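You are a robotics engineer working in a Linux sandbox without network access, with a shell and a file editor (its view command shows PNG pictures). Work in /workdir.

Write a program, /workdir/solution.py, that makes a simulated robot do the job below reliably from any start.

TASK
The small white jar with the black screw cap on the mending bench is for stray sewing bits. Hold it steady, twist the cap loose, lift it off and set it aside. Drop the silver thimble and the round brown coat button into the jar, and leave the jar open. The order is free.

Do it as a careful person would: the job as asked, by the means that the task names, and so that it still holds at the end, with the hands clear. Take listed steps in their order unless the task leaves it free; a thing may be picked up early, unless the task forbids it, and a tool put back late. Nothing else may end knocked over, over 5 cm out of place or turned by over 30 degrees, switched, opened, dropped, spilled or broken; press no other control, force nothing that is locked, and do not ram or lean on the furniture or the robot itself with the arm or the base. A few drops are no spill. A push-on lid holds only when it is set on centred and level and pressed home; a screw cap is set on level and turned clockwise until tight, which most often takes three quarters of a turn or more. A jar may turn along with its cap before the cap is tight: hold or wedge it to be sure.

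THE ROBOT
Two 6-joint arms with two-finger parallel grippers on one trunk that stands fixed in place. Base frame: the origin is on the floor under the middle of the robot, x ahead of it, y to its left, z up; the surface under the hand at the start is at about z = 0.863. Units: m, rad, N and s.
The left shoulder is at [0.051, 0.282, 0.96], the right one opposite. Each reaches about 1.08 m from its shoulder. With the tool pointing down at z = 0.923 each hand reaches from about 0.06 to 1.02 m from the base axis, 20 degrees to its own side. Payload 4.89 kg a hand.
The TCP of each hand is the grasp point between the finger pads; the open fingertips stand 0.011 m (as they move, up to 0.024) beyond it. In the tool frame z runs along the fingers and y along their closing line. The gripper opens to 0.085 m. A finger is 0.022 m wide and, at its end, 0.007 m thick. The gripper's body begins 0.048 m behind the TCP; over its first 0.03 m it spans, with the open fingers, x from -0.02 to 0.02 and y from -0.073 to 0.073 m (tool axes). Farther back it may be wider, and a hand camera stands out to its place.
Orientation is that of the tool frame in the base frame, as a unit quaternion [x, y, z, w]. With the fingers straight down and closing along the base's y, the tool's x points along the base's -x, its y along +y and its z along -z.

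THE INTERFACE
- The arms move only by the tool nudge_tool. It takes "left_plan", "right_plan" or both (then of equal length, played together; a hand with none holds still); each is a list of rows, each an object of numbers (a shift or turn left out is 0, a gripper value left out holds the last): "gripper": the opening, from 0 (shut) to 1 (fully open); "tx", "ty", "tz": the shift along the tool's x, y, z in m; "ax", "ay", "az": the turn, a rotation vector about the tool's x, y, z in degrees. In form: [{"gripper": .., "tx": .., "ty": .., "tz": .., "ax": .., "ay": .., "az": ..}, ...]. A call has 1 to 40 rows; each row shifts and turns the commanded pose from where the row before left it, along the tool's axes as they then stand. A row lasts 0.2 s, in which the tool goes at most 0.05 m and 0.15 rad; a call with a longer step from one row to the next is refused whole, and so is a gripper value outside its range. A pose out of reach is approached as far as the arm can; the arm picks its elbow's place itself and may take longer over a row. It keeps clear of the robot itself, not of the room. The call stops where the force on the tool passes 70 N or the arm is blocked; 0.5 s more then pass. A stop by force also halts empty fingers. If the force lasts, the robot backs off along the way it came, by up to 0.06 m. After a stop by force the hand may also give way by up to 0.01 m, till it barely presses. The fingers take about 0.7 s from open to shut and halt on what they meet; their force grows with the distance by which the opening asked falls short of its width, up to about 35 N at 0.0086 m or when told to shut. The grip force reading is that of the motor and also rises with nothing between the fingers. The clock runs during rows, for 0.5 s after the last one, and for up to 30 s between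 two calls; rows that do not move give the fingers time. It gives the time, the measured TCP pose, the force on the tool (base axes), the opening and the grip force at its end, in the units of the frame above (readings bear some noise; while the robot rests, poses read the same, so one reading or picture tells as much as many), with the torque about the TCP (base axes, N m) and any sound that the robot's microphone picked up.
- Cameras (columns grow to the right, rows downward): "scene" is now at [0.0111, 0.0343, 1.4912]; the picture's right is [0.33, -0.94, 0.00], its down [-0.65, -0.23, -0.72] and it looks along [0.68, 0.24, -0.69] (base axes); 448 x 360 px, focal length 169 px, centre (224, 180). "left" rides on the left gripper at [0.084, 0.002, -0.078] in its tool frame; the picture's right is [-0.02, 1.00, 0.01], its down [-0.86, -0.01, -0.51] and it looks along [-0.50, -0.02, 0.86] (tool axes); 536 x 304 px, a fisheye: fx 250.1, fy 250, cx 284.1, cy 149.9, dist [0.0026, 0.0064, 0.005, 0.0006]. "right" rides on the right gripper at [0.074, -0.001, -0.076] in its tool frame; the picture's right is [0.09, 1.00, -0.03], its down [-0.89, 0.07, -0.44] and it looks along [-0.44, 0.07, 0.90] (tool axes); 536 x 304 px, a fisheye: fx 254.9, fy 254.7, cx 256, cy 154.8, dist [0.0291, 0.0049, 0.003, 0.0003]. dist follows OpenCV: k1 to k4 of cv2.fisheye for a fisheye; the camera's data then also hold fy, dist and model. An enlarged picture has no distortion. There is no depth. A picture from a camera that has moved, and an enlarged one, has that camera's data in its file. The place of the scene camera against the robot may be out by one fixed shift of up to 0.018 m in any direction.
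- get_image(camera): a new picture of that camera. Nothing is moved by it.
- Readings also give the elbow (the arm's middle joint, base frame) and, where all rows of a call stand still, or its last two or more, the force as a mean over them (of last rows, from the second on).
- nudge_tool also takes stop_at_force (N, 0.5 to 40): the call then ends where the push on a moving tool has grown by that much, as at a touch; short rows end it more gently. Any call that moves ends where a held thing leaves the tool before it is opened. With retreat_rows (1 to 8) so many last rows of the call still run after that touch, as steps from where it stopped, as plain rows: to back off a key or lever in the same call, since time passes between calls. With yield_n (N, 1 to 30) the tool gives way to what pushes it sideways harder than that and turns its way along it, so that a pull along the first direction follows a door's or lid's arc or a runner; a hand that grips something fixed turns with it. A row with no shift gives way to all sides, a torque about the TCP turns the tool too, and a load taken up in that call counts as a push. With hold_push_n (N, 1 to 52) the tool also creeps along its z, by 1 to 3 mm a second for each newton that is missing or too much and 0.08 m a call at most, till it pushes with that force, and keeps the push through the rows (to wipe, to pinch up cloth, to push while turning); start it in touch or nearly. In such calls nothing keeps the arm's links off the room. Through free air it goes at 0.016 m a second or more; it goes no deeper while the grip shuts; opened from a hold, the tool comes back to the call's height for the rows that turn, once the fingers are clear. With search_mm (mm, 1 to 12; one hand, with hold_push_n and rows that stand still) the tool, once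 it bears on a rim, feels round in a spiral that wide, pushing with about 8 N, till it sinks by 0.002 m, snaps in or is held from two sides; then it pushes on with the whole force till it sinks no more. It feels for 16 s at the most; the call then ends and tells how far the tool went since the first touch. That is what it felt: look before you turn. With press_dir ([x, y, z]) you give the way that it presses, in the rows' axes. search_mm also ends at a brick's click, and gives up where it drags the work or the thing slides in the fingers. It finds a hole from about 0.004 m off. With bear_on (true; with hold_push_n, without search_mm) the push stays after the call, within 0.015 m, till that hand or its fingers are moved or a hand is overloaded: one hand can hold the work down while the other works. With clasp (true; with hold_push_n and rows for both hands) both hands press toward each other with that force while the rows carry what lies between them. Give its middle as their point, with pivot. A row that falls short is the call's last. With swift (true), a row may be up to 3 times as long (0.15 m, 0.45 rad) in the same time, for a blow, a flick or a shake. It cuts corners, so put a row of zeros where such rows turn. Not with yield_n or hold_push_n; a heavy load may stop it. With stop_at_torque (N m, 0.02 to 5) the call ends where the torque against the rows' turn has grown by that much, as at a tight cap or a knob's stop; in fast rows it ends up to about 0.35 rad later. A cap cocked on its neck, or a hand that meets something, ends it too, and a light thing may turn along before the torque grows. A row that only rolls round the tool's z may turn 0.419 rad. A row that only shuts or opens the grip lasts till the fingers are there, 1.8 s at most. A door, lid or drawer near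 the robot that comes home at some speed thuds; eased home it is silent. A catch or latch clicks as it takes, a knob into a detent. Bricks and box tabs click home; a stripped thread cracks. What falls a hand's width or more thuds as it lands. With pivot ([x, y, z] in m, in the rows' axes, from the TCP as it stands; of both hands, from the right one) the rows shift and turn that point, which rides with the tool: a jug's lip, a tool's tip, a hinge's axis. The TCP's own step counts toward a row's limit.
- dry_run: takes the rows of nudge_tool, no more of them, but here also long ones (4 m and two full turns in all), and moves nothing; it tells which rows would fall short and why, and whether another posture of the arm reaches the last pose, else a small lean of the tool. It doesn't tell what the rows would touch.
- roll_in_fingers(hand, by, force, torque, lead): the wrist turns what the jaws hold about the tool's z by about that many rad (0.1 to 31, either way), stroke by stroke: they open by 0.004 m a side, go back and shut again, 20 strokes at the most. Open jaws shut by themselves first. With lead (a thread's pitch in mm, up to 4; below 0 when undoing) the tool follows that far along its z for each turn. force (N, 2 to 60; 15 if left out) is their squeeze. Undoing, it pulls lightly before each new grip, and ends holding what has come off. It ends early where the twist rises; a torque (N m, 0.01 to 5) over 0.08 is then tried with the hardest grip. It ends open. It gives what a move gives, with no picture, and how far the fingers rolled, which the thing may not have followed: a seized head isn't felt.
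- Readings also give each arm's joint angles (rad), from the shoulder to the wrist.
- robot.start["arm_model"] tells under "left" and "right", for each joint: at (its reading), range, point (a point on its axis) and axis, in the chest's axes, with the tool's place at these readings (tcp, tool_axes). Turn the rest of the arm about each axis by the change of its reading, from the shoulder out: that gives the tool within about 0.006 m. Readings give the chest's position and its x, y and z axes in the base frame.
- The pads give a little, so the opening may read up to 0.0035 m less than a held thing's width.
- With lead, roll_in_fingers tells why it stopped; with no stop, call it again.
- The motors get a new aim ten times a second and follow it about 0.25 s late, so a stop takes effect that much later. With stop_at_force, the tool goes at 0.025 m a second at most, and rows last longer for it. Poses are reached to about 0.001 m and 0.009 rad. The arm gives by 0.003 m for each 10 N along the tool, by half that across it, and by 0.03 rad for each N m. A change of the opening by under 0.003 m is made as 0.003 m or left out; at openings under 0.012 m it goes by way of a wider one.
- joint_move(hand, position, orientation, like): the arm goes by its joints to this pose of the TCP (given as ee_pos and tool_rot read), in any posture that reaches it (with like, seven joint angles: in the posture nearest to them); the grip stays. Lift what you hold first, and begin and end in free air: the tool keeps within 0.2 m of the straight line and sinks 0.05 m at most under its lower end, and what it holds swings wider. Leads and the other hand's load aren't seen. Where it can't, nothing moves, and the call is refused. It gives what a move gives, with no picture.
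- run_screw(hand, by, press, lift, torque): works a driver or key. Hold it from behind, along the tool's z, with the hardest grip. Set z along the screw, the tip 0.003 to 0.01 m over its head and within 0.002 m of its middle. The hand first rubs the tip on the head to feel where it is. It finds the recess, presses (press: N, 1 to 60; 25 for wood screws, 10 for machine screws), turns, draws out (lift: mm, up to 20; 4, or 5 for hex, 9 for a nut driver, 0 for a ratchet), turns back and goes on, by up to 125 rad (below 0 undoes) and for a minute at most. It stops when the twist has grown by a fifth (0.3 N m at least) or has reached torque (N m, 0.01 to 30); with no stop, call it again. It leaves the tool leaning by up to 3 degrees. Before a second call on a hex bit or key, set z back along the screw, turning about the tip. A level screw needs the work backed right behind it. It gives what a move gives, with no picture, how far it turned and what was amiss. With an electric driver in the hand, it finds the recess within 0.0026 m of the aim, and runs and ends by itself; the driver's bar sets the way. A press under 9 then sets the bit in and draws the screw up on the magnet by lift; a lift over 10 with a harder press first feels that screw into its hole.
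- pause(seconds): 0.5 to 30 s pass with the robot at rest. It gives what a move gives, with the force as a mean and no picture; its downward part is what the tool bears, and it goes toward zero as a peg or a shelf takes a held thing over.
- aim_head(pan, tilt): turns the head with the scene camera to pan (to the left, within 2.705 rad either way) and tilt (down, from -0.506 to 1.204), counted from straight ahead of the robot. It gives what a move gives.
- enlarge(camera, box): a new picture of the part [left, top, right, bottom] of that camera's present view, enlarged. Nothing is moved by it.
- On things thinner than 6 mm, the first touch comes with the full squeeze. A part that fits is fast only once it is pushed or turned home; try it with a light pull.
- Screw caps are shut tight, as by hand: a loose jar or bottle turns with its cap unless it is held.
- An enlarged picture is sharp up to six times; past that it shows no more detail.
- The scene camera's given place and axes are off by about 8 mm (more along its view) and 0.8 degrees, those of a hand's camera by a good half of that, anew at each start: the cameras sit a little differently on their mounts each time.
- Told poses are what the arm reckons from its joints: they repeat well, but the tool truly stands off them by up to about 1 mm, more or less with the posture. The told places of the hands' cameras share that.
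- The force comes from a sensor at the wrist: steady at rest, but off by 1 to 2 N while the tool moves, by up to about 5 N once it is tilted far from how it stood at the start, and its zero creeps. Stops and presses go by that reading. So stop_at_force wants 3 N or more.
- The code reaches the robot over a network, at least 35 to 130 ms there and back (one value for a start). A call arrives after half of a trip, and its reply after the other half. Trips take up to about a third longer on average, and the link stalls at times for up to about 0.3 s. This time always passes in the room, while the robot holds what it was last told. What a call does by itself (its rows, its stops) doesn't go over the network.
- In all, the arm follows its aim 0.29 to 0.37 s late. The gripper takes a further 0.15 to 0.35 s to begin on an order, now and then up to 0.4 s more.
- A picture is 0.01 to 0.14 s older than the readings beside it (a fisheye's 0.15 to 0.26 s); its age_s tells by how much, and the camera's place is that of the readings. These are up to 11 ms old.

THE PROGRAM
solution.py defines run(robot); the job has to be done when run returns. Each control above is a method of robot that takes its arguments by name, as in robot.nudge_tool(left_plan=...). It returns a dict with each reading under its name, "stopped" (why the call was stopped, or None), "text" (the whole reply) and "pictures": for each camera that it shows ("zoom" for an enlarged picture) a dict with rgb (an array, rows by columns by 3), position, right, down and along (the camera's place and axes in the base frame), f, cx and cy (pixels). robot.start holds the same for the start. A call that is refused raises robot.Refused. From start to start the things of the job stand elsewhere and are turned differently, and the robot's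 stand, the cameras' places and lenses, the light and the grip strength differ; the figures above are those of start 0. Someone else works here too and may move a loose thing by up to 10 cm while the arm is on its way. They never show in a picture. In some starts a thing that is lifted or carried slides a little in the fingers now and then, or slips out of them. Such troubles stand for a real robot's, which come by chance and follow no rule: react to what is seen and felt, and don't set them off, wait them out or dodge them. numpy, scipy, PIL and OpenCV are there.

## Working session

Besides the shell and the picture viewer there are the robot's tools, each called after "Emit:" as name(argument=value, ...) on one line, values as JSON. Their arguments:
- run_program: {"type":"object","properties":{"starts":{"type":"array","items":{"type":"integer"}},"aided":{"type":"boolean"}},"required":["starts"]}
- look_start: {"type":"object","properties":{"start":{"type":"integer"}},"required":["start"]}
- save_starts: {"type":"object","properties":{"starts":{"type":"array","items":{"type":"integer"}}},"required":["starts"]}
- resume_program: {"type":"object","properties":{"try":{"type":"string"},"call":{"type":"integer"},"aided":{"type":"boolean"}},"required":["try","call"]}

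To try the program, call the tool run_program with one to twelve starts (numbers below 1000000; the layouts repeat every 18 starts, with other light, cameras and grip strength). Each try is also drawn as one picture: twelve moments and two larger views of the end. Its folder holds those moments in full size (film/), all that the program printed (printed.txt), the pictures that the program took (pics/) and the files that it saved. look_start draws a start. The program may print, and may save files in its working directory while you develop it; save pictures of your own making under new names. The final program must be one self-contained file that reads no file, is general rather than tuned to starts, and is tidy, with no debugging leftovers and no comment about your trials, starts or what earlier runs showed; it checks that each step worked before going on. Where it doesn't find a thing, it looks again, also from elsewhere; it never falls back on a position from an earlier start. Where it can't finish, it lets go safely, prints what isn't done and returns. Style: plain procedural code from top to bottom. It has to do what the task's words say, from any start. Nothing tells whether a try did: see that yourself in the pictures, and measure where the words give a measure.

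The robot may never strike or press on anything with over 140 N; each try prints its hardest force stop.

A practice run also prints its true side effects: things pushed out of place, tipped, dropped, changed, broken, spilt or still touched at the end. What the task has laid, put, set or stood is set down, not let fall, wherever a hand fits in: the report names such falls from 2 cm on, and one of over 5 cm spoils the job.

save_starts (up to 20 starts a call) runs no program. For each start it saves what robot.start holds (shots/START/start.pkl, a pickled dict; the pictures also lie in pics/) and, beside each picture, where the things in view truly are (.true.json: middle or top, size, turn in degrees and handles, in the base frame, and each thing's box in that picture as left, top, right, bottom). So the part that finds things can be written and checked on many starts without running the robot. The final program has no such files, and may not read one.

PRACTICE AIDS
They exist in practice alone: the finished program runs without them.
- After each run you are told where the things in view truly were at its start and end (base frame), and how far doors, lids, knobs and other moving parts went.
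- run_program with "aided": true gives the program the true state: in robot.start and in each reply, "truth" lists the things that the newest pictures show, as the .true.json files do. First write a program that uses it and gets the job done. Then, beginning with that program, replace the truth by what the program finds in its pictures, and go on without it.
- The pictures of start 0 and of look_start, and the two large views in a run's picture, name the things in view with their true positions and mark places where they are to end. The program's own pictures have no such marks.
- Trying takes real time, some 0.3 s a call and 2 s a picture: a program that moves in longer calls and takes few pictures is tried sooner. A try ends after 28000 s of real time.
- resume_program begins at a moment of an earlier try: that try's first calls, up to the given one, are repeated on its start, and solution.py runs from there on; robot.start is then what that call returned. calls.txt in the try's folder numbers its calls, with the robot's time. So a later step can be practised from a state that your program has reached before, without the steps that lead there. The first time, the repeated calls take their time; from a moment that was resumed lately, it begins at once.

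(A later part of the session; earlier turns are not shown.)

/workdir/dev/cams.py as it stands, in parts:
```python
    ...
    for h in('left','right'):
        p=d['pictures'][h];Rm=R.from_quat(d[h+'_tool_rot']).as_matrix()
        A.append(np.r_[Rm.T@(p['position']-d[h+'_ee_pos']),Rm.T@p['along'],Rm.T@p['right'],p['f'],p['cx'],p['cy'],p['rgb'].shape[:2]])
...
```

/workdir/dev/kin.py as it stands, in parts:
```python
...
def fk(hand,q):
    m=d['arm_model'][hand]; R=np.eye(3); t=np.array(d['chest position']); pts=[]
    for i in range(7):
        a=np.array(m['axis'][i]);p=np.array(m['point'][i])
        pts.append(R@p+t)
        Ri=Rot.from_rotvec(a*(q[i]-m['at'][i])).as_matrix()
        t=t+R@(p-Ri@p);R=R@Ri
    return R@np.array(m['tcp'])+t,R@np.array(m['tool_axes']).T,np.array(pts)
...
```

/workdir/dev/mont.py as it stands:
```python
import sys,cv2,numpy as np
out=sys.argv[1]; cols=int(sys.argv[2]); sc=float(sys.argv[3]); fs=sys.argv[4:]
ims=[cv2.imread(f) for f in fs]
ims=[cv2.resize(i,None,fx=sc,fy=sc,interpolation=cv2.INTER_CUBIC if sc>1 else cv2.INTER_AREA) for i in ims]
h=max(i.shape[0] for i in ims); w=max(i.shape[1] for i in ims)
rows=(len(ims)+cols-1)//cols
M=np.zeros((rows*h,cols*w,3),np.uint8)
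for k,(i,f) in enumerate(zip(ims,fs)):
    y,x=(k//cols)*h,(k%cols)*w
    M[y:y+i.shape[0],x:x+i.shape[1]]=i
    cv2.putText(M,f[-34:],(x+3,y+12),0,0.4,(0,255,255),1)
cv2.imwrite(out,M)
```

```bash
cd /workdir && cat > dev/lib0.py <<'E'
import numpy as np, cv2, pickle, time
from scipy.spatial.transform import Rotation as Rot
np.set_printoptions(precision=4,suppress=True,linewidth=160)
S={}
def upd(r):
    S.update(r); return r
def pose(h): return np.array(S[h+'_ee_pos']),Rot.from_quat(S[h+'_tool_rot']).as_matrix()
def frame(az,tilt=90):
    az,tilt=np.radians(az),np.radians(tilt)
    z=np.array([np.cos(az)*np.cos(tilt),np.sin(az)*np.cos(tilt),-np.sin(tilt)])
    x=np.array([np.cos(az)*np.sin(tilt),np.sin(az)*np.sin(tilt),np.cos(tilt)])
    return np.c_[x,np.cross(z,x),z]
def rows(p0,R0,p1,R1,step=0.045,turn=0.14):
    rv=Rot.from_matrix(R0.T@R1).as_rotvec()
    n=int(max(1,np.ceil(np.linalg.norm(p1-p0)/step),np.ceil(np.linalg.norm(rv)/turn)))
    out=[];R=R0
    for i in range(n):
        t=R.T@(p1-p0)/n;a=np.degrees(rv/n)
        out.append(dict(zip(('tx','ty','tz','ax','ay','az'),map(float,np.r_[t,a]))))
        R=R@Rot.from_rotvec(rv/n).as_matrix()
    return out
def rep(h,tag=''):
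    print(tag,h,'t',S['time'],'p',S[h+'_ee_pos'],'F',S[h+'_wrist_force'],'T',S[h+'_torque'],'w',S[h+'_gripper_width'],S[h+'_gripper_force'],'stop',S['stopped'])
def move(robot,h,p,R=None,w=None,step=0.045,turn=0.14,**kw):
    p0,R0=pose(h)
    if R is None:R=R0
    pl=rows(p0,R0,np.array(p),R,step,turn)
    if w is not None: pl[0]['gripper']=min(1,w/0.085)
    for i in range(0,len(pl),40):
        r=upd(robot.nudge_tool(**{h+'_plan':pl[i:i+40]},**kw))
        if r['stopped']:break
    p1,R1=pose(h)
    rep(h,'move err %s %s'%(np.round((p1-p)*1000,1),np.round(np.degrees(Rot.from_matrix(R1@R.T).as_rotvec()),1)))
    return r
def grip(robot,h,w):
    r=upd(robot.nudge_tool(**{h+'_plan':[{'gripper':min(1,w/0.085)}]}));rep(h,'grip');return r
def truth(name,r=None):
    t=(r or S)['truth']
    if isinstance(t,dict): t=t['things']
    return [x for x in t if x['name']==name]
def proj(c,P):
    d=np.atleast_2d(P)-c['position'];x,y,z=d@c['right'],d@c['down'],d@c['along']
    if 'dist' in c:
        r=np.hypot(x,y)+1e-12;th=np.arctan2(r,z);k=c['dist'];td=th*(1+k[0]*th**2+k[1]*th**4+k[2]*th**6+k[3]*th**8)
        return np.c_[c['cx']+c['f']*x/r*td,c['cy']+c['fy']*y/r*td]
    return np.c_[c['cx']+c['f']*x/z,c['cy']+c['f']*y/z]
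def zoom(robot,cam,P,half):
    c=robot.get_image(camera=cam)['pictures'][cam]
    u,v=proj(c,P)[0];H,W=c['rgb'].shape[:2]
    b=[int(max(0,u-half)),int(max(0,v-half)),int(min(W,u+half)),int(min(H,v+half))]
    return robot.enlarge(camera=cam,box=b)
E
cat > dev/e1.py <<'E'
def run(robot):
    upd(robot.start)
    print(type(S['truth']))
    j=truth('odds jar')[0];J=np.array(j['centre']);z0=j['foot_top_z'][0];J[2]=z0
    r=upd(robot.aim_head(pan=float(np.arctan2(J[1],J[0])),tilt=0.95));print(r['text'],list(r['pictures']))
    Rh=frame(-108,15);b=-Rh[:,2];bh=b*[1,1,0]
    r=move(robot,'left',J+bh*0.10+[0,0,0.25],frame(-108));print(r['text'],list(r['pictures']),list(r))
    r=move(robot,'left',J+bh*0.10+[0,0,0.15],Rh);print(S['left_joint angles'])
    move(robot,'left',J+b*0.07+[0,0,0.03],Rh)
    move(robot,'left',J+[0,0,0.03],Rh,stop_at_force=8)
    r=grip(robot,'left',0);print(r['text'])
    r=zoom(robot,'scene',J+[0,0.03,0.06],45);print(r['text'],{k:(v if k!='rgb' else v.shape) for k,v in r['pictures']['zoom'].items()})
    Rc=frame(-108)
    move(robot,'right',J+[0,0,0.2],Rc)
    r=zoom(robot,'right',J+[0,0.0,0.06],90);print(r['text'],{k:(v if k!='rgb' else v.shape) for k,v in r['pictures']['zoom'].items()})
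    r=move(robot,'right',J+[0,0,0.079],Rc,stop_at_force=8);print(r['text'])
    zoom(robot,'scene',J+[0,0.03,0.06],45)
    for sg in (1,-1):
        r=robot.dry_run(right_plan=[{'az':8*sg}]*20);print(r['text'],list(r))
    for sg in (1,-1):
        r=move(robot,'right',J+[0,0,0.079],frame(-108+60*sg),turn=0.04,stop_at_torque=0.2,stop_at_force=4);print(r['text'])
        zoom(robot,'scene',J+[0,0.03,0.06],45)
        move(robot,'right',J+[0,0,0.079],Rc)
E
cat dev/lib0.py dev/e1.py > solution.py
```

```text
(no output)
```

Emit:
run_program(starts=[9], aided=true)

```text
start 9: the program ran to its end; ended at 39 s after 24 calls; force stops 0; side effects: button jar is still touched; picture: runs/004_start9/film.png
truly, at the start (base frame, m): odds jar middle [0.364, 0.016, 0.904], turned -174.0 degrees; thimble middle [0.447, -0.209, 0.877], turned -28.0 degrees; coat button middle [0.3, 0.296, 0.869], turned -26.0 degrees; thread tension dial middle [0.751, 0.173, 1.103], turned to 90.0 degrees (shut 0.0, open 180.0); thread spool middle [0.551, -0.203, 0.893], turned -168.0 degrees; heat press clamp lever middle [0.742, 0.447, 1.081], turned to 100.0 degrees (shut 0.0, open 100.0); cocktail napkin middle [0.594, 0.199, 0.869], its own corners [[0.503, 0.29, 0.869], [0.502, 0.113, 0.869], [0.68, 0.11, 0.869], [0.681, 0.287, 0.869]], 100% lying open; presser foot lever middle [0.8, 0.293, 1.031], slid to 0.0002 (shut 0.0, open 0.015); needle bar middle [0.784, 0.252, 0.996], slid to -0.0 (shut 0.0, open 0.014); thread spool middle [0.583, -0.091, 0.893], turned -154.0 degrees; sewing tape measure middle [0.614, -0.279, 0.875], turned -165.0 degrees; bobbin winder middle [0.791, -0.028, 1.145], slid to 0.0 (shut 0.0, open 0.014); shuttle cover middle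 [0.715, 0.248, 0.908], turned to -0.0 degrees (shut 0.0, open 80.0); empty bobbin middle [0.648, -0.202, 0.874], turned 165.0 degrees; sewing machine handwheel middle [0.825, -0.104, 1.078], turned to 0.0 degrees (shut 0.0, open 360.0); odds jar cap middle [0.364, 0.016, 0.937], turned -174.0 degrees
truly, at the end (base frame, m): odds jar middle [0.364, 0.016, 0.905], turned -174.0 degrees; thimble middle [0.447, -0.209, 0.877], turned -28.0 degrees; coat button middle [0.3, 0.296, 0.869], turned -26.0 degrees; odds jar cap middle [0.364, 0.016, 0.937], turned -174.0 degrees; coat button middle [0.536, 0.037, 0.869], turned -177.0 degrees; size tab middle [0.537, -0.074, 0.869], turned -69.0 degrees; thread spool middle [0.583, -0.091, 0.893], turned -154.0 degrees; thread spool middle [0.551, -0.203, 0.893], turned -168.0 degrees; cocktail napkin middle [0.594, 0.199, 0.869], its own corners [[0.503, 0.29, 0.869], [0.502, 0.113, 0.869], [0.68, 0.11, 0.869], [0.681, 0.287, 0.869]], 100% lying open; empty bobbin middle [0.669, -0.116, 0.874], turned 139.0 degrees; empty bobbin middle [0.648, -0.202, 0.874], turned 165.0 degrees; stitch count dial middle [0.724, 0.028, 0.906], turned to 0.0 degrees (shut 0.0, open 90.0); sewing machine power switch middle [0.732, -0.066, 0.906], turned to -10.0 degrees (shut -10.0, open 10.0); sewing tape measure middle [0.614, -0.279, 0.875], turned -165.0 degrees; sewing machine run switch middle [0.756, -0.042, 0.993], turned to -10.0 degrees (shut -10.0, open 10.0); shuttle cover middle [0.715, 0.248, 0.908], turned to -0.0 degrees (shut 0.0, open 80.0)
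truly, parts that move: thread tension dial turns from 0 (shut) to 180 (open) degrees: 90 at the start, 90 to 90 on the way, 90 at the end; heat press clamp lever turns from 0 (shut) to 100 (open) degrees: 100 at the start, 100 to 100 on the way, 100 at the end; presser foot lever slides from 0 (shut) to 15 (open) mm: 0.2 at the start, 0.2 to 0.2 on the way, 0.2 at the end; needle bar slides from 0 (shut) to 14 (open) mm: -0 at the start, -0 to -0 on the way, -0 at the end; bobbin winder slides from 0 (shut) to 14 (open) mm: 0 at the start, 0 to 0 on the way, 0 at the end; shuttle cover turns from 0 (shut) to 80 (open) degrees: -0 at the start, -0 to -0 on the way, -0 at the end; sewing machine handwheel turns from 0 (shut) to 360 (open) degrees: 0 at the start, 0 to 0 on the way, 0 at the end; sewing machine run switch turns from -10 (shut) to 10 (open) degrees: -10 at the start, -10 to -10 on the way, -10 at the end
']
right hand would fall short: row 19, 20 (row 19: joint 6 at its end (1 is at the shoulder); short by 0.001 m and 0.14 rad; another posture of the arm reaches the last pose) ['stopped', 'text', 'right hand would fall short', 'truth', 'pictures']
move err [0.1 0.5 0. ] [-0.1  0.3  0.1] right t 27.9 p [0.3641, 0.0165, 0.947] F [-0.2, 0.0, 0.5] T [0.01, -0.02, 0.01] w 0.0852 0.0 stop None
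time: 27.9
left_ee_pos: [0.3639, 0.0161, 0.8986]
left_tool_rot: [-0.47, 0.638, -0.359, -0.494]
left_wrist_force: [0.5, -3.4, -1.4]
left_torque: [-0.04, 0.03, -0.19]
left_gripper_width: 0.0708
left_gripper_force: 25.3
left_joint angles: [0.122, 0.309, 0.0, 2.347, 2.044, 0.318, 0.941]
left_elbow: [0.188, 0.3968, 1.3652]
right_ee_pos: [0.3641, 0.0165, 0.947]
right_tool_rot: [0.914, -0.406, -0.002, 0.002]
right_wrist_force: [-0.2, 0.0, 0.5]
right_torque: [0.01, -0.02, 0.01]
right_gripper_width: 0.0852
right_gripper_force: 0.0
right_joint angles: [0.707, 0.171, 0.0, 1.904, 2.07, 1.569, -1.6]
right_elbow: [0.1111, -0.368, 1.3788]
right joints allow a turn about the tool's z of: [4.538, -1.396]
chest position: [-0.0001, -0.0001, 0.9601]
chest axes: [[1.0, 0.0, 0.0], [0.0, 1.0, 0.0], [0.0, 0.0, 1.0]]
head pan, tilt: [0.045, 0.949]
move err [ 0.6 -0.5  0. ] [0.3 0.2 0.3] right t 30.3 p [0.3646, 0.0155, 0.947] F [-0.3, 0.3, -0.1] T [-0.03, -0.03, 0.02] w 0.0852 0.0 stop None
move err [ 0.6 -0.6  0.1] [ 0.  -0.1  0. ] right t 36.4 p [0.3646, 0.0154, 0.9471] F [-0.7, -0.7, 0.1] T [0.12, -0.09, 0.0] w 0.0852 0.0 stop None
time: 36.4
left_ee_pos: [0.3639, 0.0161, 0.8986]
left_tool_rot: [-0.469, 0.638, -0.358, -0.494]
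left_wrist_force: [0.6, -3.4, -1.5]
left_torque: [-0.05, 0.03, -0.21]
left_gripper_width: 0.0708
left_gripper_force: 25.8
left_joint angles: [0.122, 0.309, 0.0, 2.347, 2.044, 0.318, 0.941]
left_elbow: [0.188, 0.3968, 1.3652]
right_ee_pos: [0.3646, 0.0154, 0.9471]
right_tool_rot: [-0.105, 0.995, 0.0, 0.001]
right_wrist_force: [-0.7, -0.7, 0.1]
right_torque: [0.12, -0.09, 0.0]
right_gripper_width: 0.0852
right_gripper_force: 0.0
right_joint angles: [0.705, 0.168, 0.0, 1.909, 2.077, 1.571, 0.497]
right_elbow: [0.1091, -0.369, 1.3791]
right joints allow a turn about the tool's z of: [2.443, -3.491]
chest position: [-0.0001, -0.0001, 0.9601]
chest axes: [[1.0, 0.0, 0.0], [0.0, 1.0, 0.0], [0.0, 0.0, 1.0]]
head pan, tilt: [0.045, 0.949]
move err [-0.2  0.3  0.3] [ 0.1 -0.1 -0.2] right t 38.8 p [0.3638, 0.0163, 0.9473] F [-0.4, 0.1, 0.1] T [0.0, -0.04, 0.01] w 0.0852 0.1 stop None
```

```bash
cd /workdir/runs/004_start9 && ls . pics | head -80 | tr '\n' ' '; grep -v -E "^(left_|right_|chest|head|time)" printed.txt | cut -c1-700 | head -40; cut -c1-150 calls.txt | head -8
```

```text
.: calls.txt film film.png pics printed.txt solution.py  pics: 000_left.json 000_left.png 000_right.json 000_right.png 000_scene.json 000_scene.png 009_scene.json 009_scene.png 010_zoom.json 010_zoom.png 012_right.json 012_right.png 013_zoom.json 013_zoom.png 016_scene.json 016_scene.png 017_zoom.json 017_zoom.png 022_scene.json 022_scene.png 023_zoom.json 023_zoom.png 027_scene.json 027_scene.png 028_zoom.json 028_zoom.png <class 'list'>
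move err [-0.5  0.1 -0.6] [ 0.3  0.  -0.1] left t 3.6 p [0.3933, 0.108, 1.1174] F [0.1, -0.4, 0.4] T [0.05, 0.03, 0.0] w 0.0852 0.1 stop None
left joints allow a turn about the tool's z of: [4.712, -1.222]
move err [ 1.2 -0.3  0.7] [-0.1 -0.1  0.1] left t 6.3 p [0.395, 0.1076, 1.0187] F [0.5, -3.8, -1.8] T [-0.09, 0.04, -0.2] w 0.0852 0.1 stop None
[-0.11, 0.035, 0.0, 2.131, 1.173, 0.492, 0.518]
move err [-0.4 -0.3 -0.4] [-0.3 -0.1 -0.2] left t 7.6 p [0.3845, 0.08, 0.9157] F [1.0, -3.9, -2.2] T [-0.12, 0.08, -0.28] w 0.0852 0.1 stop None
move err [-0.2  0.   0.5] [-0.1  0.4  0.4] left t 11.1 p [0.3638, 0.016, 0.8985] F [0.9, -3.5, -1.6] T [-0.05, 0.06, -0.24] w 0.0852 0.0 stop None
grip left t 13.3 p [0.3638, 0.0161, 0.8986] F [0.6, -3.2, -1.7] T [-0.09, 0.04, -0.2] w 0.0708 25.5 stop None
left joints allow a turn about the tool's z of: [4.014, -2.094]
4.00 times; it has an f, cx and cy of its own {'position': array([0.0033, 0.004 , 1.4732]), 'right': array([ 0.0451, -0.999 ,  0.    ]), 'down': array([-0.8122, -0.0367, -0.5823]), 'along': array([ 0.5817,  0.0263, -0.813 ]), 'f': 897.3, 'cx': 260.0, 'cy': 152.0, 'age_s': 0.036, 'rgb': (360, 448, 3)}
move err [-0.5  0.   0.3] [ 0.1 -0.1 -0.1] right t 15.9 p [0.3635, 0.016, 1.0683] F [0.0, -0.1, -0.1] T [0.06, -0.02, 0.02] w 0.0852 0.1 stop None
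2.62 times; it has an f, cx and cy of its own {'position': array([ 0.3372, -0.0547,  1.1452]), 'right': array([-0.9214,  0.3886, -0.0023]), 'down': array([0.349 , 0.8302, 0.4347]), 'along': array([ 0.1708,  0.3998, -0.9006]), 'f': 625.2, 'cx': 258.2, 'cy': 356.6, 'age_s': 0.211, 'rgb': (536, 536, 3)}
move err [0.3 0.5 0. ] [ 0.1 -0.2 -0.2] right t 21.6 p [0.3643, 0.0165, 0.947] F [-0.4, 0.4, 0.3] T [-0.04, -0.06, 0.04] w 0.0852 0.1 stop None
right joints allow a turn about the tool's z of: [3.491, -2.443]
every row is in reach ['stopped', 'text', 'every row is in reach', 'truth', 'pictures']
right hand would fall short: row 19, 20 (row 19: joint 6 at its end (1 is at the shoulder); short by 0.001 m and 0.14 rad; another posture of the arm reaches the last pose) ['stopped', 'text', 'right hand would fall short', 'truth', 'pictures']
move err [0.1 0.5 0. ] [-0.1  0.3  0.1] right t 27.9 p [0.3641, 0.0165, 0.947] F [-0.2, 0.0, 0.5] T [0.01, -0.02, 0.01] w 0.0852 0.0 stop None
right joints allow a turn about the tool's z of: [4.538, -1.396]
move err [ 0.6 -0.5  0. ] [0.3 0.2 0.3] right t 30.3 p [0.3646, 0.0155, 0.947] F [-0.3, 0.3, -0.1] T [-0.03, -0.03, 0.02] w 0.0852 0.0 stop None
move err [ 0.6 -0.6  0.1] [ 0.  -0.1  0. ] right t 36.4 p [0.3646, 0.0154, 0.9471] F [-0.7, -0.7, 0.1] T [0.12, -0.09, 0.0] w 0.0852 0.0 stop None
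right joints allow a turn about the tool's z of: [2.443, -3.491]
move err [-0.2  0.3  0.3] [ 0.1 -0.1 -0.2] right t 38.8 p [0.3638, 0.0163, 0.9473] F [-0.4, 0.1, 0.1] T [0.0, -0.04, 0.01] w 0.0852 0.1 stop None
1 1.1 s aim_head
2 3.6 s nudge_tool
3 6.3 s nudge_tool
4 7.6 s nudge_tool
5 11.1 s nudge_tool
6 13.3 s nudge_tool
7 13.3 s get_image
8 13.4 s enlarge
```

View /workdir/runs/004_start9/film.png

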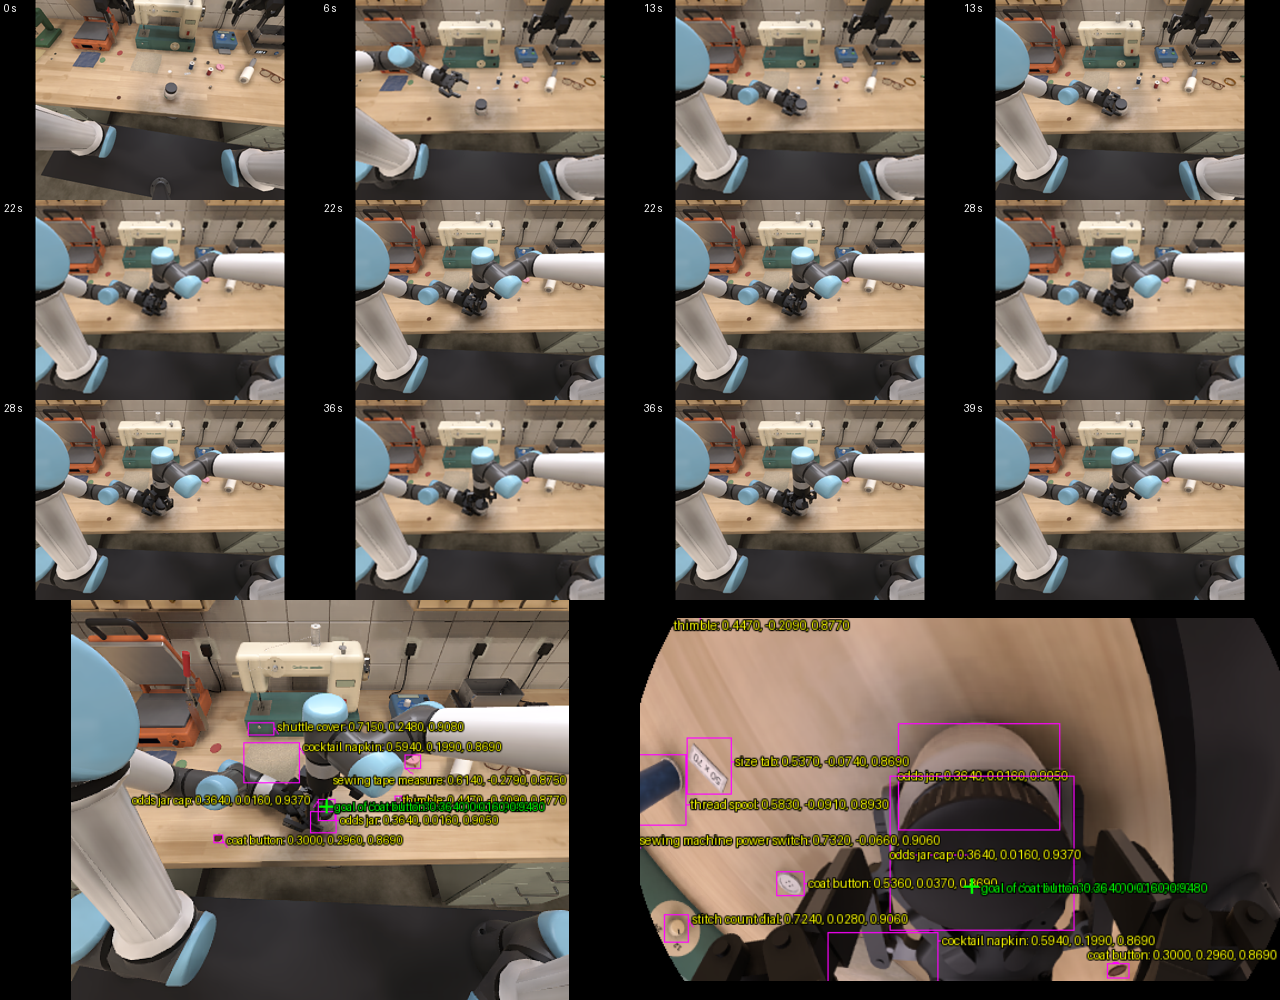

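```bash
cd /workdir && python3 dev/mont.py dev/m1.png 3 1.0 runs/004_start9/pics/*zoom.png
```

```text
(no output)
```

View /workdir/dev/m1.png

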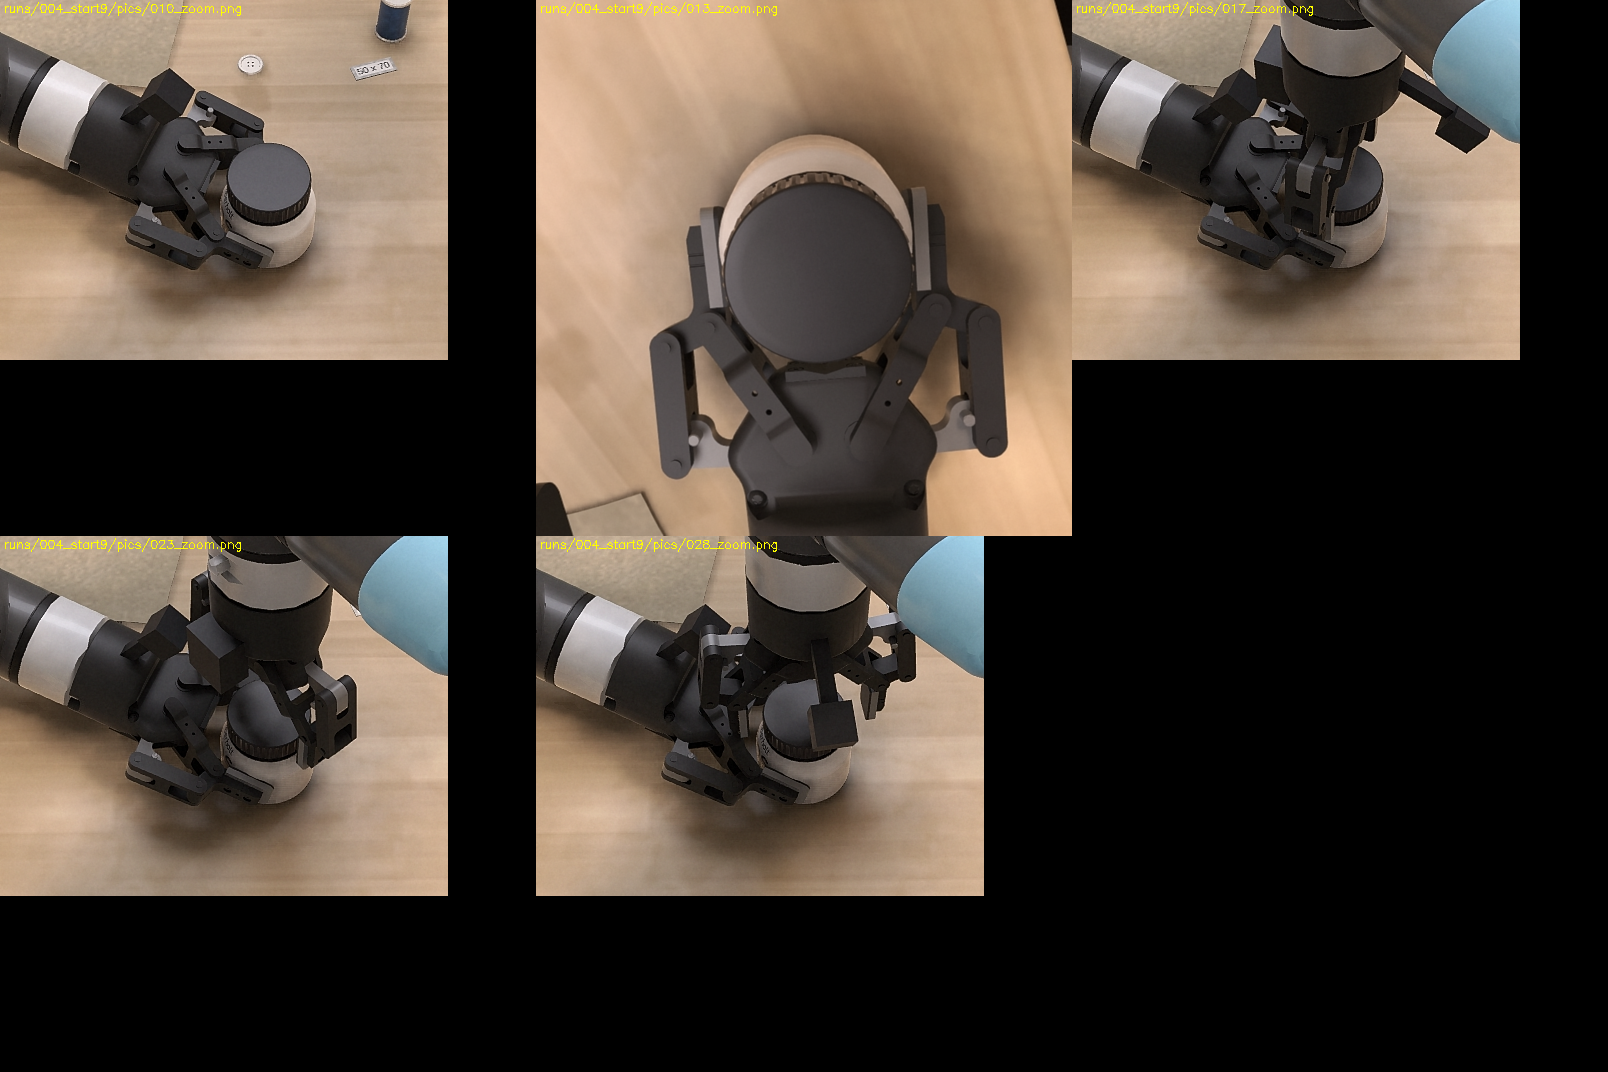

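```bash
cd /workdir && cat > dev/e2.py <<'E'
def st():
    print('   ',[(t['name'],t['centre'],t['yaw'],t['tilt']) for n in('odds jar','odds jar cap') for t in truth(n)], [l for l in S['text'].split('\n') if not l.startswith(('left','right','chest','head','time'))])
def run(robot):
    upd(robot.start)
    j=truth('odds jar')[0];J=np.array(j['centre']);z0=j['foot_top_z'][0];J[2]=z0
    r=upd(robot.aim_head(pan=float(np.arctan2(J[1],J[0])),tilt=0.95))
    d=J[:2]-[0.06,0.42];az=np.degrees(np.arctan2(d[1],d[0])-np.arccos(0.361/np.linalg.norm(d)))-8
    Rh=frame(az,15);b=-Rh[:,2];bh=b*[1,1,0]
    move(robot,'left',J+bh*0.10+[0,0,0.25],frame(az))
    move(robot,'left',J+bh*0.10+[0,0,0.15],Rh);print(S['left_joint angles'])
    move(robot,'left',J+b*0.07+[0,0,0.03],Rh)
    move(robot,'left',J+[0,0,0.03],Rh,stop_at_force=8)
    grip(robot,'left',0)
    move(robot,'right',J+[0,0,0.2],frame(az-50))
    move(robot,'right',J+[0,0,0.11],frame(az-50))
    P=J+[0,0,0.081]
    move(robot,'right',P,frame(az-50),stop_at_force=8)
    upd(robot.get_image(camera='right'))
    for k in range(8):
        grip(robot,'right',0);st()
        for a in (-45,-40,-20,50) if k==0 else (0,50):
            move(robot,'right',P,frame(az+a));st()
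        move(robot,'right',P+[0,0,0.003],step=0.001);st();rep('left')
        if abs(S['right_wrist_force'][2])<1.5:
            move(robot,'right',P+[0,0,0.015],step=0.002,stop_at_force=4);st();rep('left')
            if not S['stopped']: break
        move(robot,'right',P,step=0.002)
        grip(robot,'right',0.075);st()
        move(robot,'right',P,frame(az-50))
    move(robot,'right',P+[0,0,0.03],frame(az))
    robot.get_image(camera='right')
    Q=J+[0,-0.13,0]
    move(robot,'right',Q+[0,0,0.11],frame(az))
    zoom(robot,'scene',J+[0,0.0,0.06],35)
    robot.get_image(camera='left')
    move(robot,'right',Q+[0,0,0.035],frame(az))
    move(robot,'right',Q+[0,0,0.01],frame(az),step=0.002,stop_at_force=4);st()
    grip(robot,'right',0.075);st()
    move(robot,'right',Q+[0,0,0.15],frame(az))
    grip(robot,'left',0.085)
    move(robot,'left',J+b*0.07+[0,0,0.03],Rh)
    move(robot,'left',J+bh*0.10+[0,0,0.15],Rh)
    move(robot,'left',J+bh*0.25+[0,0,0.25],frame(az))
    move(robot,'right',J+[0,0,0.14],frame(az));st()
    zoom(robot,'right',J+[0,0.0,0.06],90)
    zoom(robot,'scene',J+[0,0.0,0.06],35)
    Q=J+[0,0.17,0]
    move(robot,'right',J+[0,-0.2,0.2],frame(az))
    move(robot,'left',Q+[0,0,0.035],frame(-180))
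    for w in (0.085,0.061,0.04,0.03,0.022,0.0):
        grip(robot,'left',w)
        move(robot,'left',Q+[0,0,0.0],frame(-180),step=0.002,stop_at_force=4)
        print('TOUCH',w,S['left_ee_pos'][2]-z0,S['stopped'])
        move(robot,'left',Q+[0,0,0.035],frame(-180))
E
cat dev/lib0.py dev/e2.py > solution.py
```

```text
(no output)
```

Emit:
run_program(starts=[9], aided=true)

```text
start 9: the program ran to its end; ended at 124 s after 77 calls; force stops 0; side effects: none; picture: runs/005_start9/film.png
truly, at the start (base frame, m): odds jar middle [0.364, 0.016, 0.904], turned -174.0 degrees; thimble middle [0.447, -0.209, 0.877], turned -28.0 degrees; coat button middle [0.3, 0.296, 0.869], turned -26.0 degrees; thread tension dial middle [0.751, 0.173, 1.103], turned to 90.0 degrees (shut 0.0, open 180.0); thread spool middle [0.551, -0.203, 0.893], turned -168.0 degrees; heat press clamp lever middle [0.742, 0.447, 1.081], turned to 100.0 degrees (shut 0.0, open 100.0); cocktail napkin middle [0.594, 0.199, 0.869], its own corners [[0.503, 0.29, 0.869], [0.502, 0.113, 0.869], [0.68, 0.11, 0.869], [0.681, 0.287, 0.869]], 100% lying open; presser foot lever middle [0.8, 0.293, 1.031], slid to 0.0002 (shut 0.0, open 0.015); needle bar middle [0.784, 0.252, 0.996], slid to -0.0 (shut 0.0, open 0.014); thread spool middle [0.583, -0.091, 0.893], turned -154.0 degrees; sewing tape measure middle [0.614, -0.279, 0.875], turned -165.0 degrees; bobbin winder middle [0.791, -0.028, 1.145], slid to 0.0 (shut 0.0, open 0.014); shuttle cover middle [0.715, 0.248, 0.908], turned to -0.0 degrees (shut 0.0, open 80.0); empty bobbin middle [0.648, -0.202, 0.874], turned 165.0 degrees; sewing machine handwheel middle [0.825, -0.104, 1.078], turned to 0.0 degrees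 (shut 0.0, open 360.0); odds jar cap middle [0.364, 0.016, 0.937], turned -174.0 degrees
truly, at the end (base frame, m): odds jar middle [0.364, 0.015, 0.904], turned -174.0 degrees; thimble middle [0.447, -0.209, 0.877], turned -28.0 degrees; coat button middle [0.3, 0.296, 0.869], turned -26.0 degrees; odds jar cap middle [0.37, -0.113, 0.875], turned 174.0 degrees; coat button middle [0.536, 0.037, 0.869], turned -177.0 degrees; cocktail napkin middle [0.594, 0.199, 0.869], its own corners [[0.503, 0.29, 0.869], [0.502, 0.113, 0.869], [0.68, 0.11, 0.869], [0.681, 0.287, 0.869]], 100% lying open; thread spool middle [0.551, -0.203, 0.893], turned -168.0 degrees; size tab middle [0.537, -0.074, 0.869], turned -69.0 degrees; thread spool middle [0.583, -0.091, 0.893], turned -154.0 degrees; sewing tape measure middle [0.614, -0.279, 0.875], turned -165.0 degrees; empty bobbin middle [0.648, -0.202, 0.874], turned 165.0 degrees; shuttle cover middle [0.715, 0.248, 0.908], turned to -0.0 degrees (shut 0.0, open 80.0); iron-on patch middle [0.65, 0.403, 0.869], turned 172.0 degrees; empty bobbin middle [0.669, -0.116, 0.874], turned 139.0 degrees; lint roller middle [0.612, -0.447, 0.894], turned 152.0 degrees; iron-on patch middle [0.564, 0.497, 0.869], turned -167.0 degrees
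truly, parts that move: thread tension dial turns from 0 (shut) to 180 (open) degrees: 90 at the start, 90 to 90 on the way, 90 at the end; heat press clamp lever turns from 0 (shut) to 100 (open) degrees: 100 at the start, 100 to 100 on the way, 100 at the end; presser foot lever slides from 0 (shut) to 15 (open) mm: 0.2 at the start, 0.2 to 0.2 on the way, 0.2 at the end; needle bar slides from 0 (shut) to 14 (open) mm: -0 at the start, -0 to -0 on the way, -0 at the end; bobbin winder slides from 0 (shut) to 14 (open) mm: 0 at the start, 0 to 0 on the way, 0 at the end; shuttle cover turns from 0 (shut) to 80 (open) degrees: -0 at the start, -0 to -0 on the way, -0 at the end; sewing machine handwheel turns from 0 (shut) to 360 (open) degrees: 0 at the start, 0 to 0 on the way, 0 at the end; sewing machine run switch turns from -10 (shut) to 10 (open) degrees: -10 at the start, -10 to -10 on the way, -10 at the end
 changed by as much as was asked; the commanded pose now lies on the row's line, as far along as the tool got
move err [ 0.3  0.1 -0.2] [-0.1  0.1 -0.2] left t 110.5 p [0.3643, 0.1861, 0.9028] F [-0.8, -0.2, -0.9] T [0.02, -0.1, -0.01] w 0.0404 0.1 stop None
grip left t 111.8 p [0.3642, 0.1861, 0.9026] F [-0.6, -0.1, -0.6] T [0.0, -0.09, -0.01] w 0.0304 0.1 stop None
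move err [ 0.6 -0.3 23.7] [-0.   0.3 -0.2] left t 114.0 p [0.3646, 0.1857, 0.8917] F [0.0, -0.2, 0.3] T [0.02, -0.01, 0.0] w 0.0304 0.0 stop stopped in row 8 (left hand): the force on the tool changed by as much as was asked; the commanded pose now lies on the row's line, as far along as the tool got
TOUCH 0.03 0.023700000000000054 stopped in row 8 (left hand): the force on the tool changed by as much as was asked; the commanded pose now lies on the row's line, as far along as the tool got
move err [-1.2 -0.1 -0.3] [ 0.  -0.2 -0.2] left t 114.9 p [0.3628, 0.1859, 0.9027] F [-0.4, -0.2, -0.4] T [0.02, -0.04, 0.0] w 0.0304 0.2 stop None
grip left t 116.2 p [0.3629, 0.1859, 0.9027] F [-0.5, -0.3, -0.3] T [0.04, -0.07, 0.0] w 0.0224 0.0 stop None
move err [ 0.3 -0.2 24.2] [ 0.  -0.2 -0.2] left t 118.3 p [0.3643, 0.1858, 0.8922] F [-0.3, -0.2, 0.5] T [0.01, -0.05, 0.02] w 0.0224 0.1 stop stopped in row 8 (left hand): the force on the tool changed by as much as was asked; the commanded pose now lies on the row's line, as far along as the tool got
TOUCH 0.022 0.0242 stopped in row 8 (left hand): the force on the tool changed by as much as was asked; the commanded pose now lies on the row's line, as far along as the tool got
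move err [-0.6  0.8 -0.2] [ 0.  -0.2  0.2] left t 119.2 p [0.3634, 0.1868, 0.9028] F [-0.4, -0.3, 0.2] T [0.03, -0.05, 0.0] w 0.0224 0.1 stop None
grip left t 120.5 p [0.3639, 0.1868, 0.9029] F [-0.4, -0.5, -0.2] T [0.06, -0.06, 0.0] w 0.0 18.4 stop None
move err [-0.1  0.5 23.9] [0.  0.1 0.3] left t 122.7 p [0.3639, 0.1865, 0.8919] F [-0.4, -0.1, 0.7] T [0.0, -0.07, 0.02] w 0.0 18.5 stop stopped in row 8 (left hand): the force on the tool changed by as much as was asked; the commanded pose now lies on the row's line, as far along as the tool got
TOUCH 0.0 0.023900000000000032 stopped in row 8 (left hand): the force on the tool changed by as much as was asked; the commanded pose now lies on the row's line, as far along as the tool got
move err [-0.3 -0.2 -0.1] [-0.1  0.1 -0.2] left t 123.7 p [0.3637, 0.1858, 0.9029] F [-0.2, -0.6, -0.6] T [0.08, -0.02, -0.01] w 0.0 18.6 stop None
```

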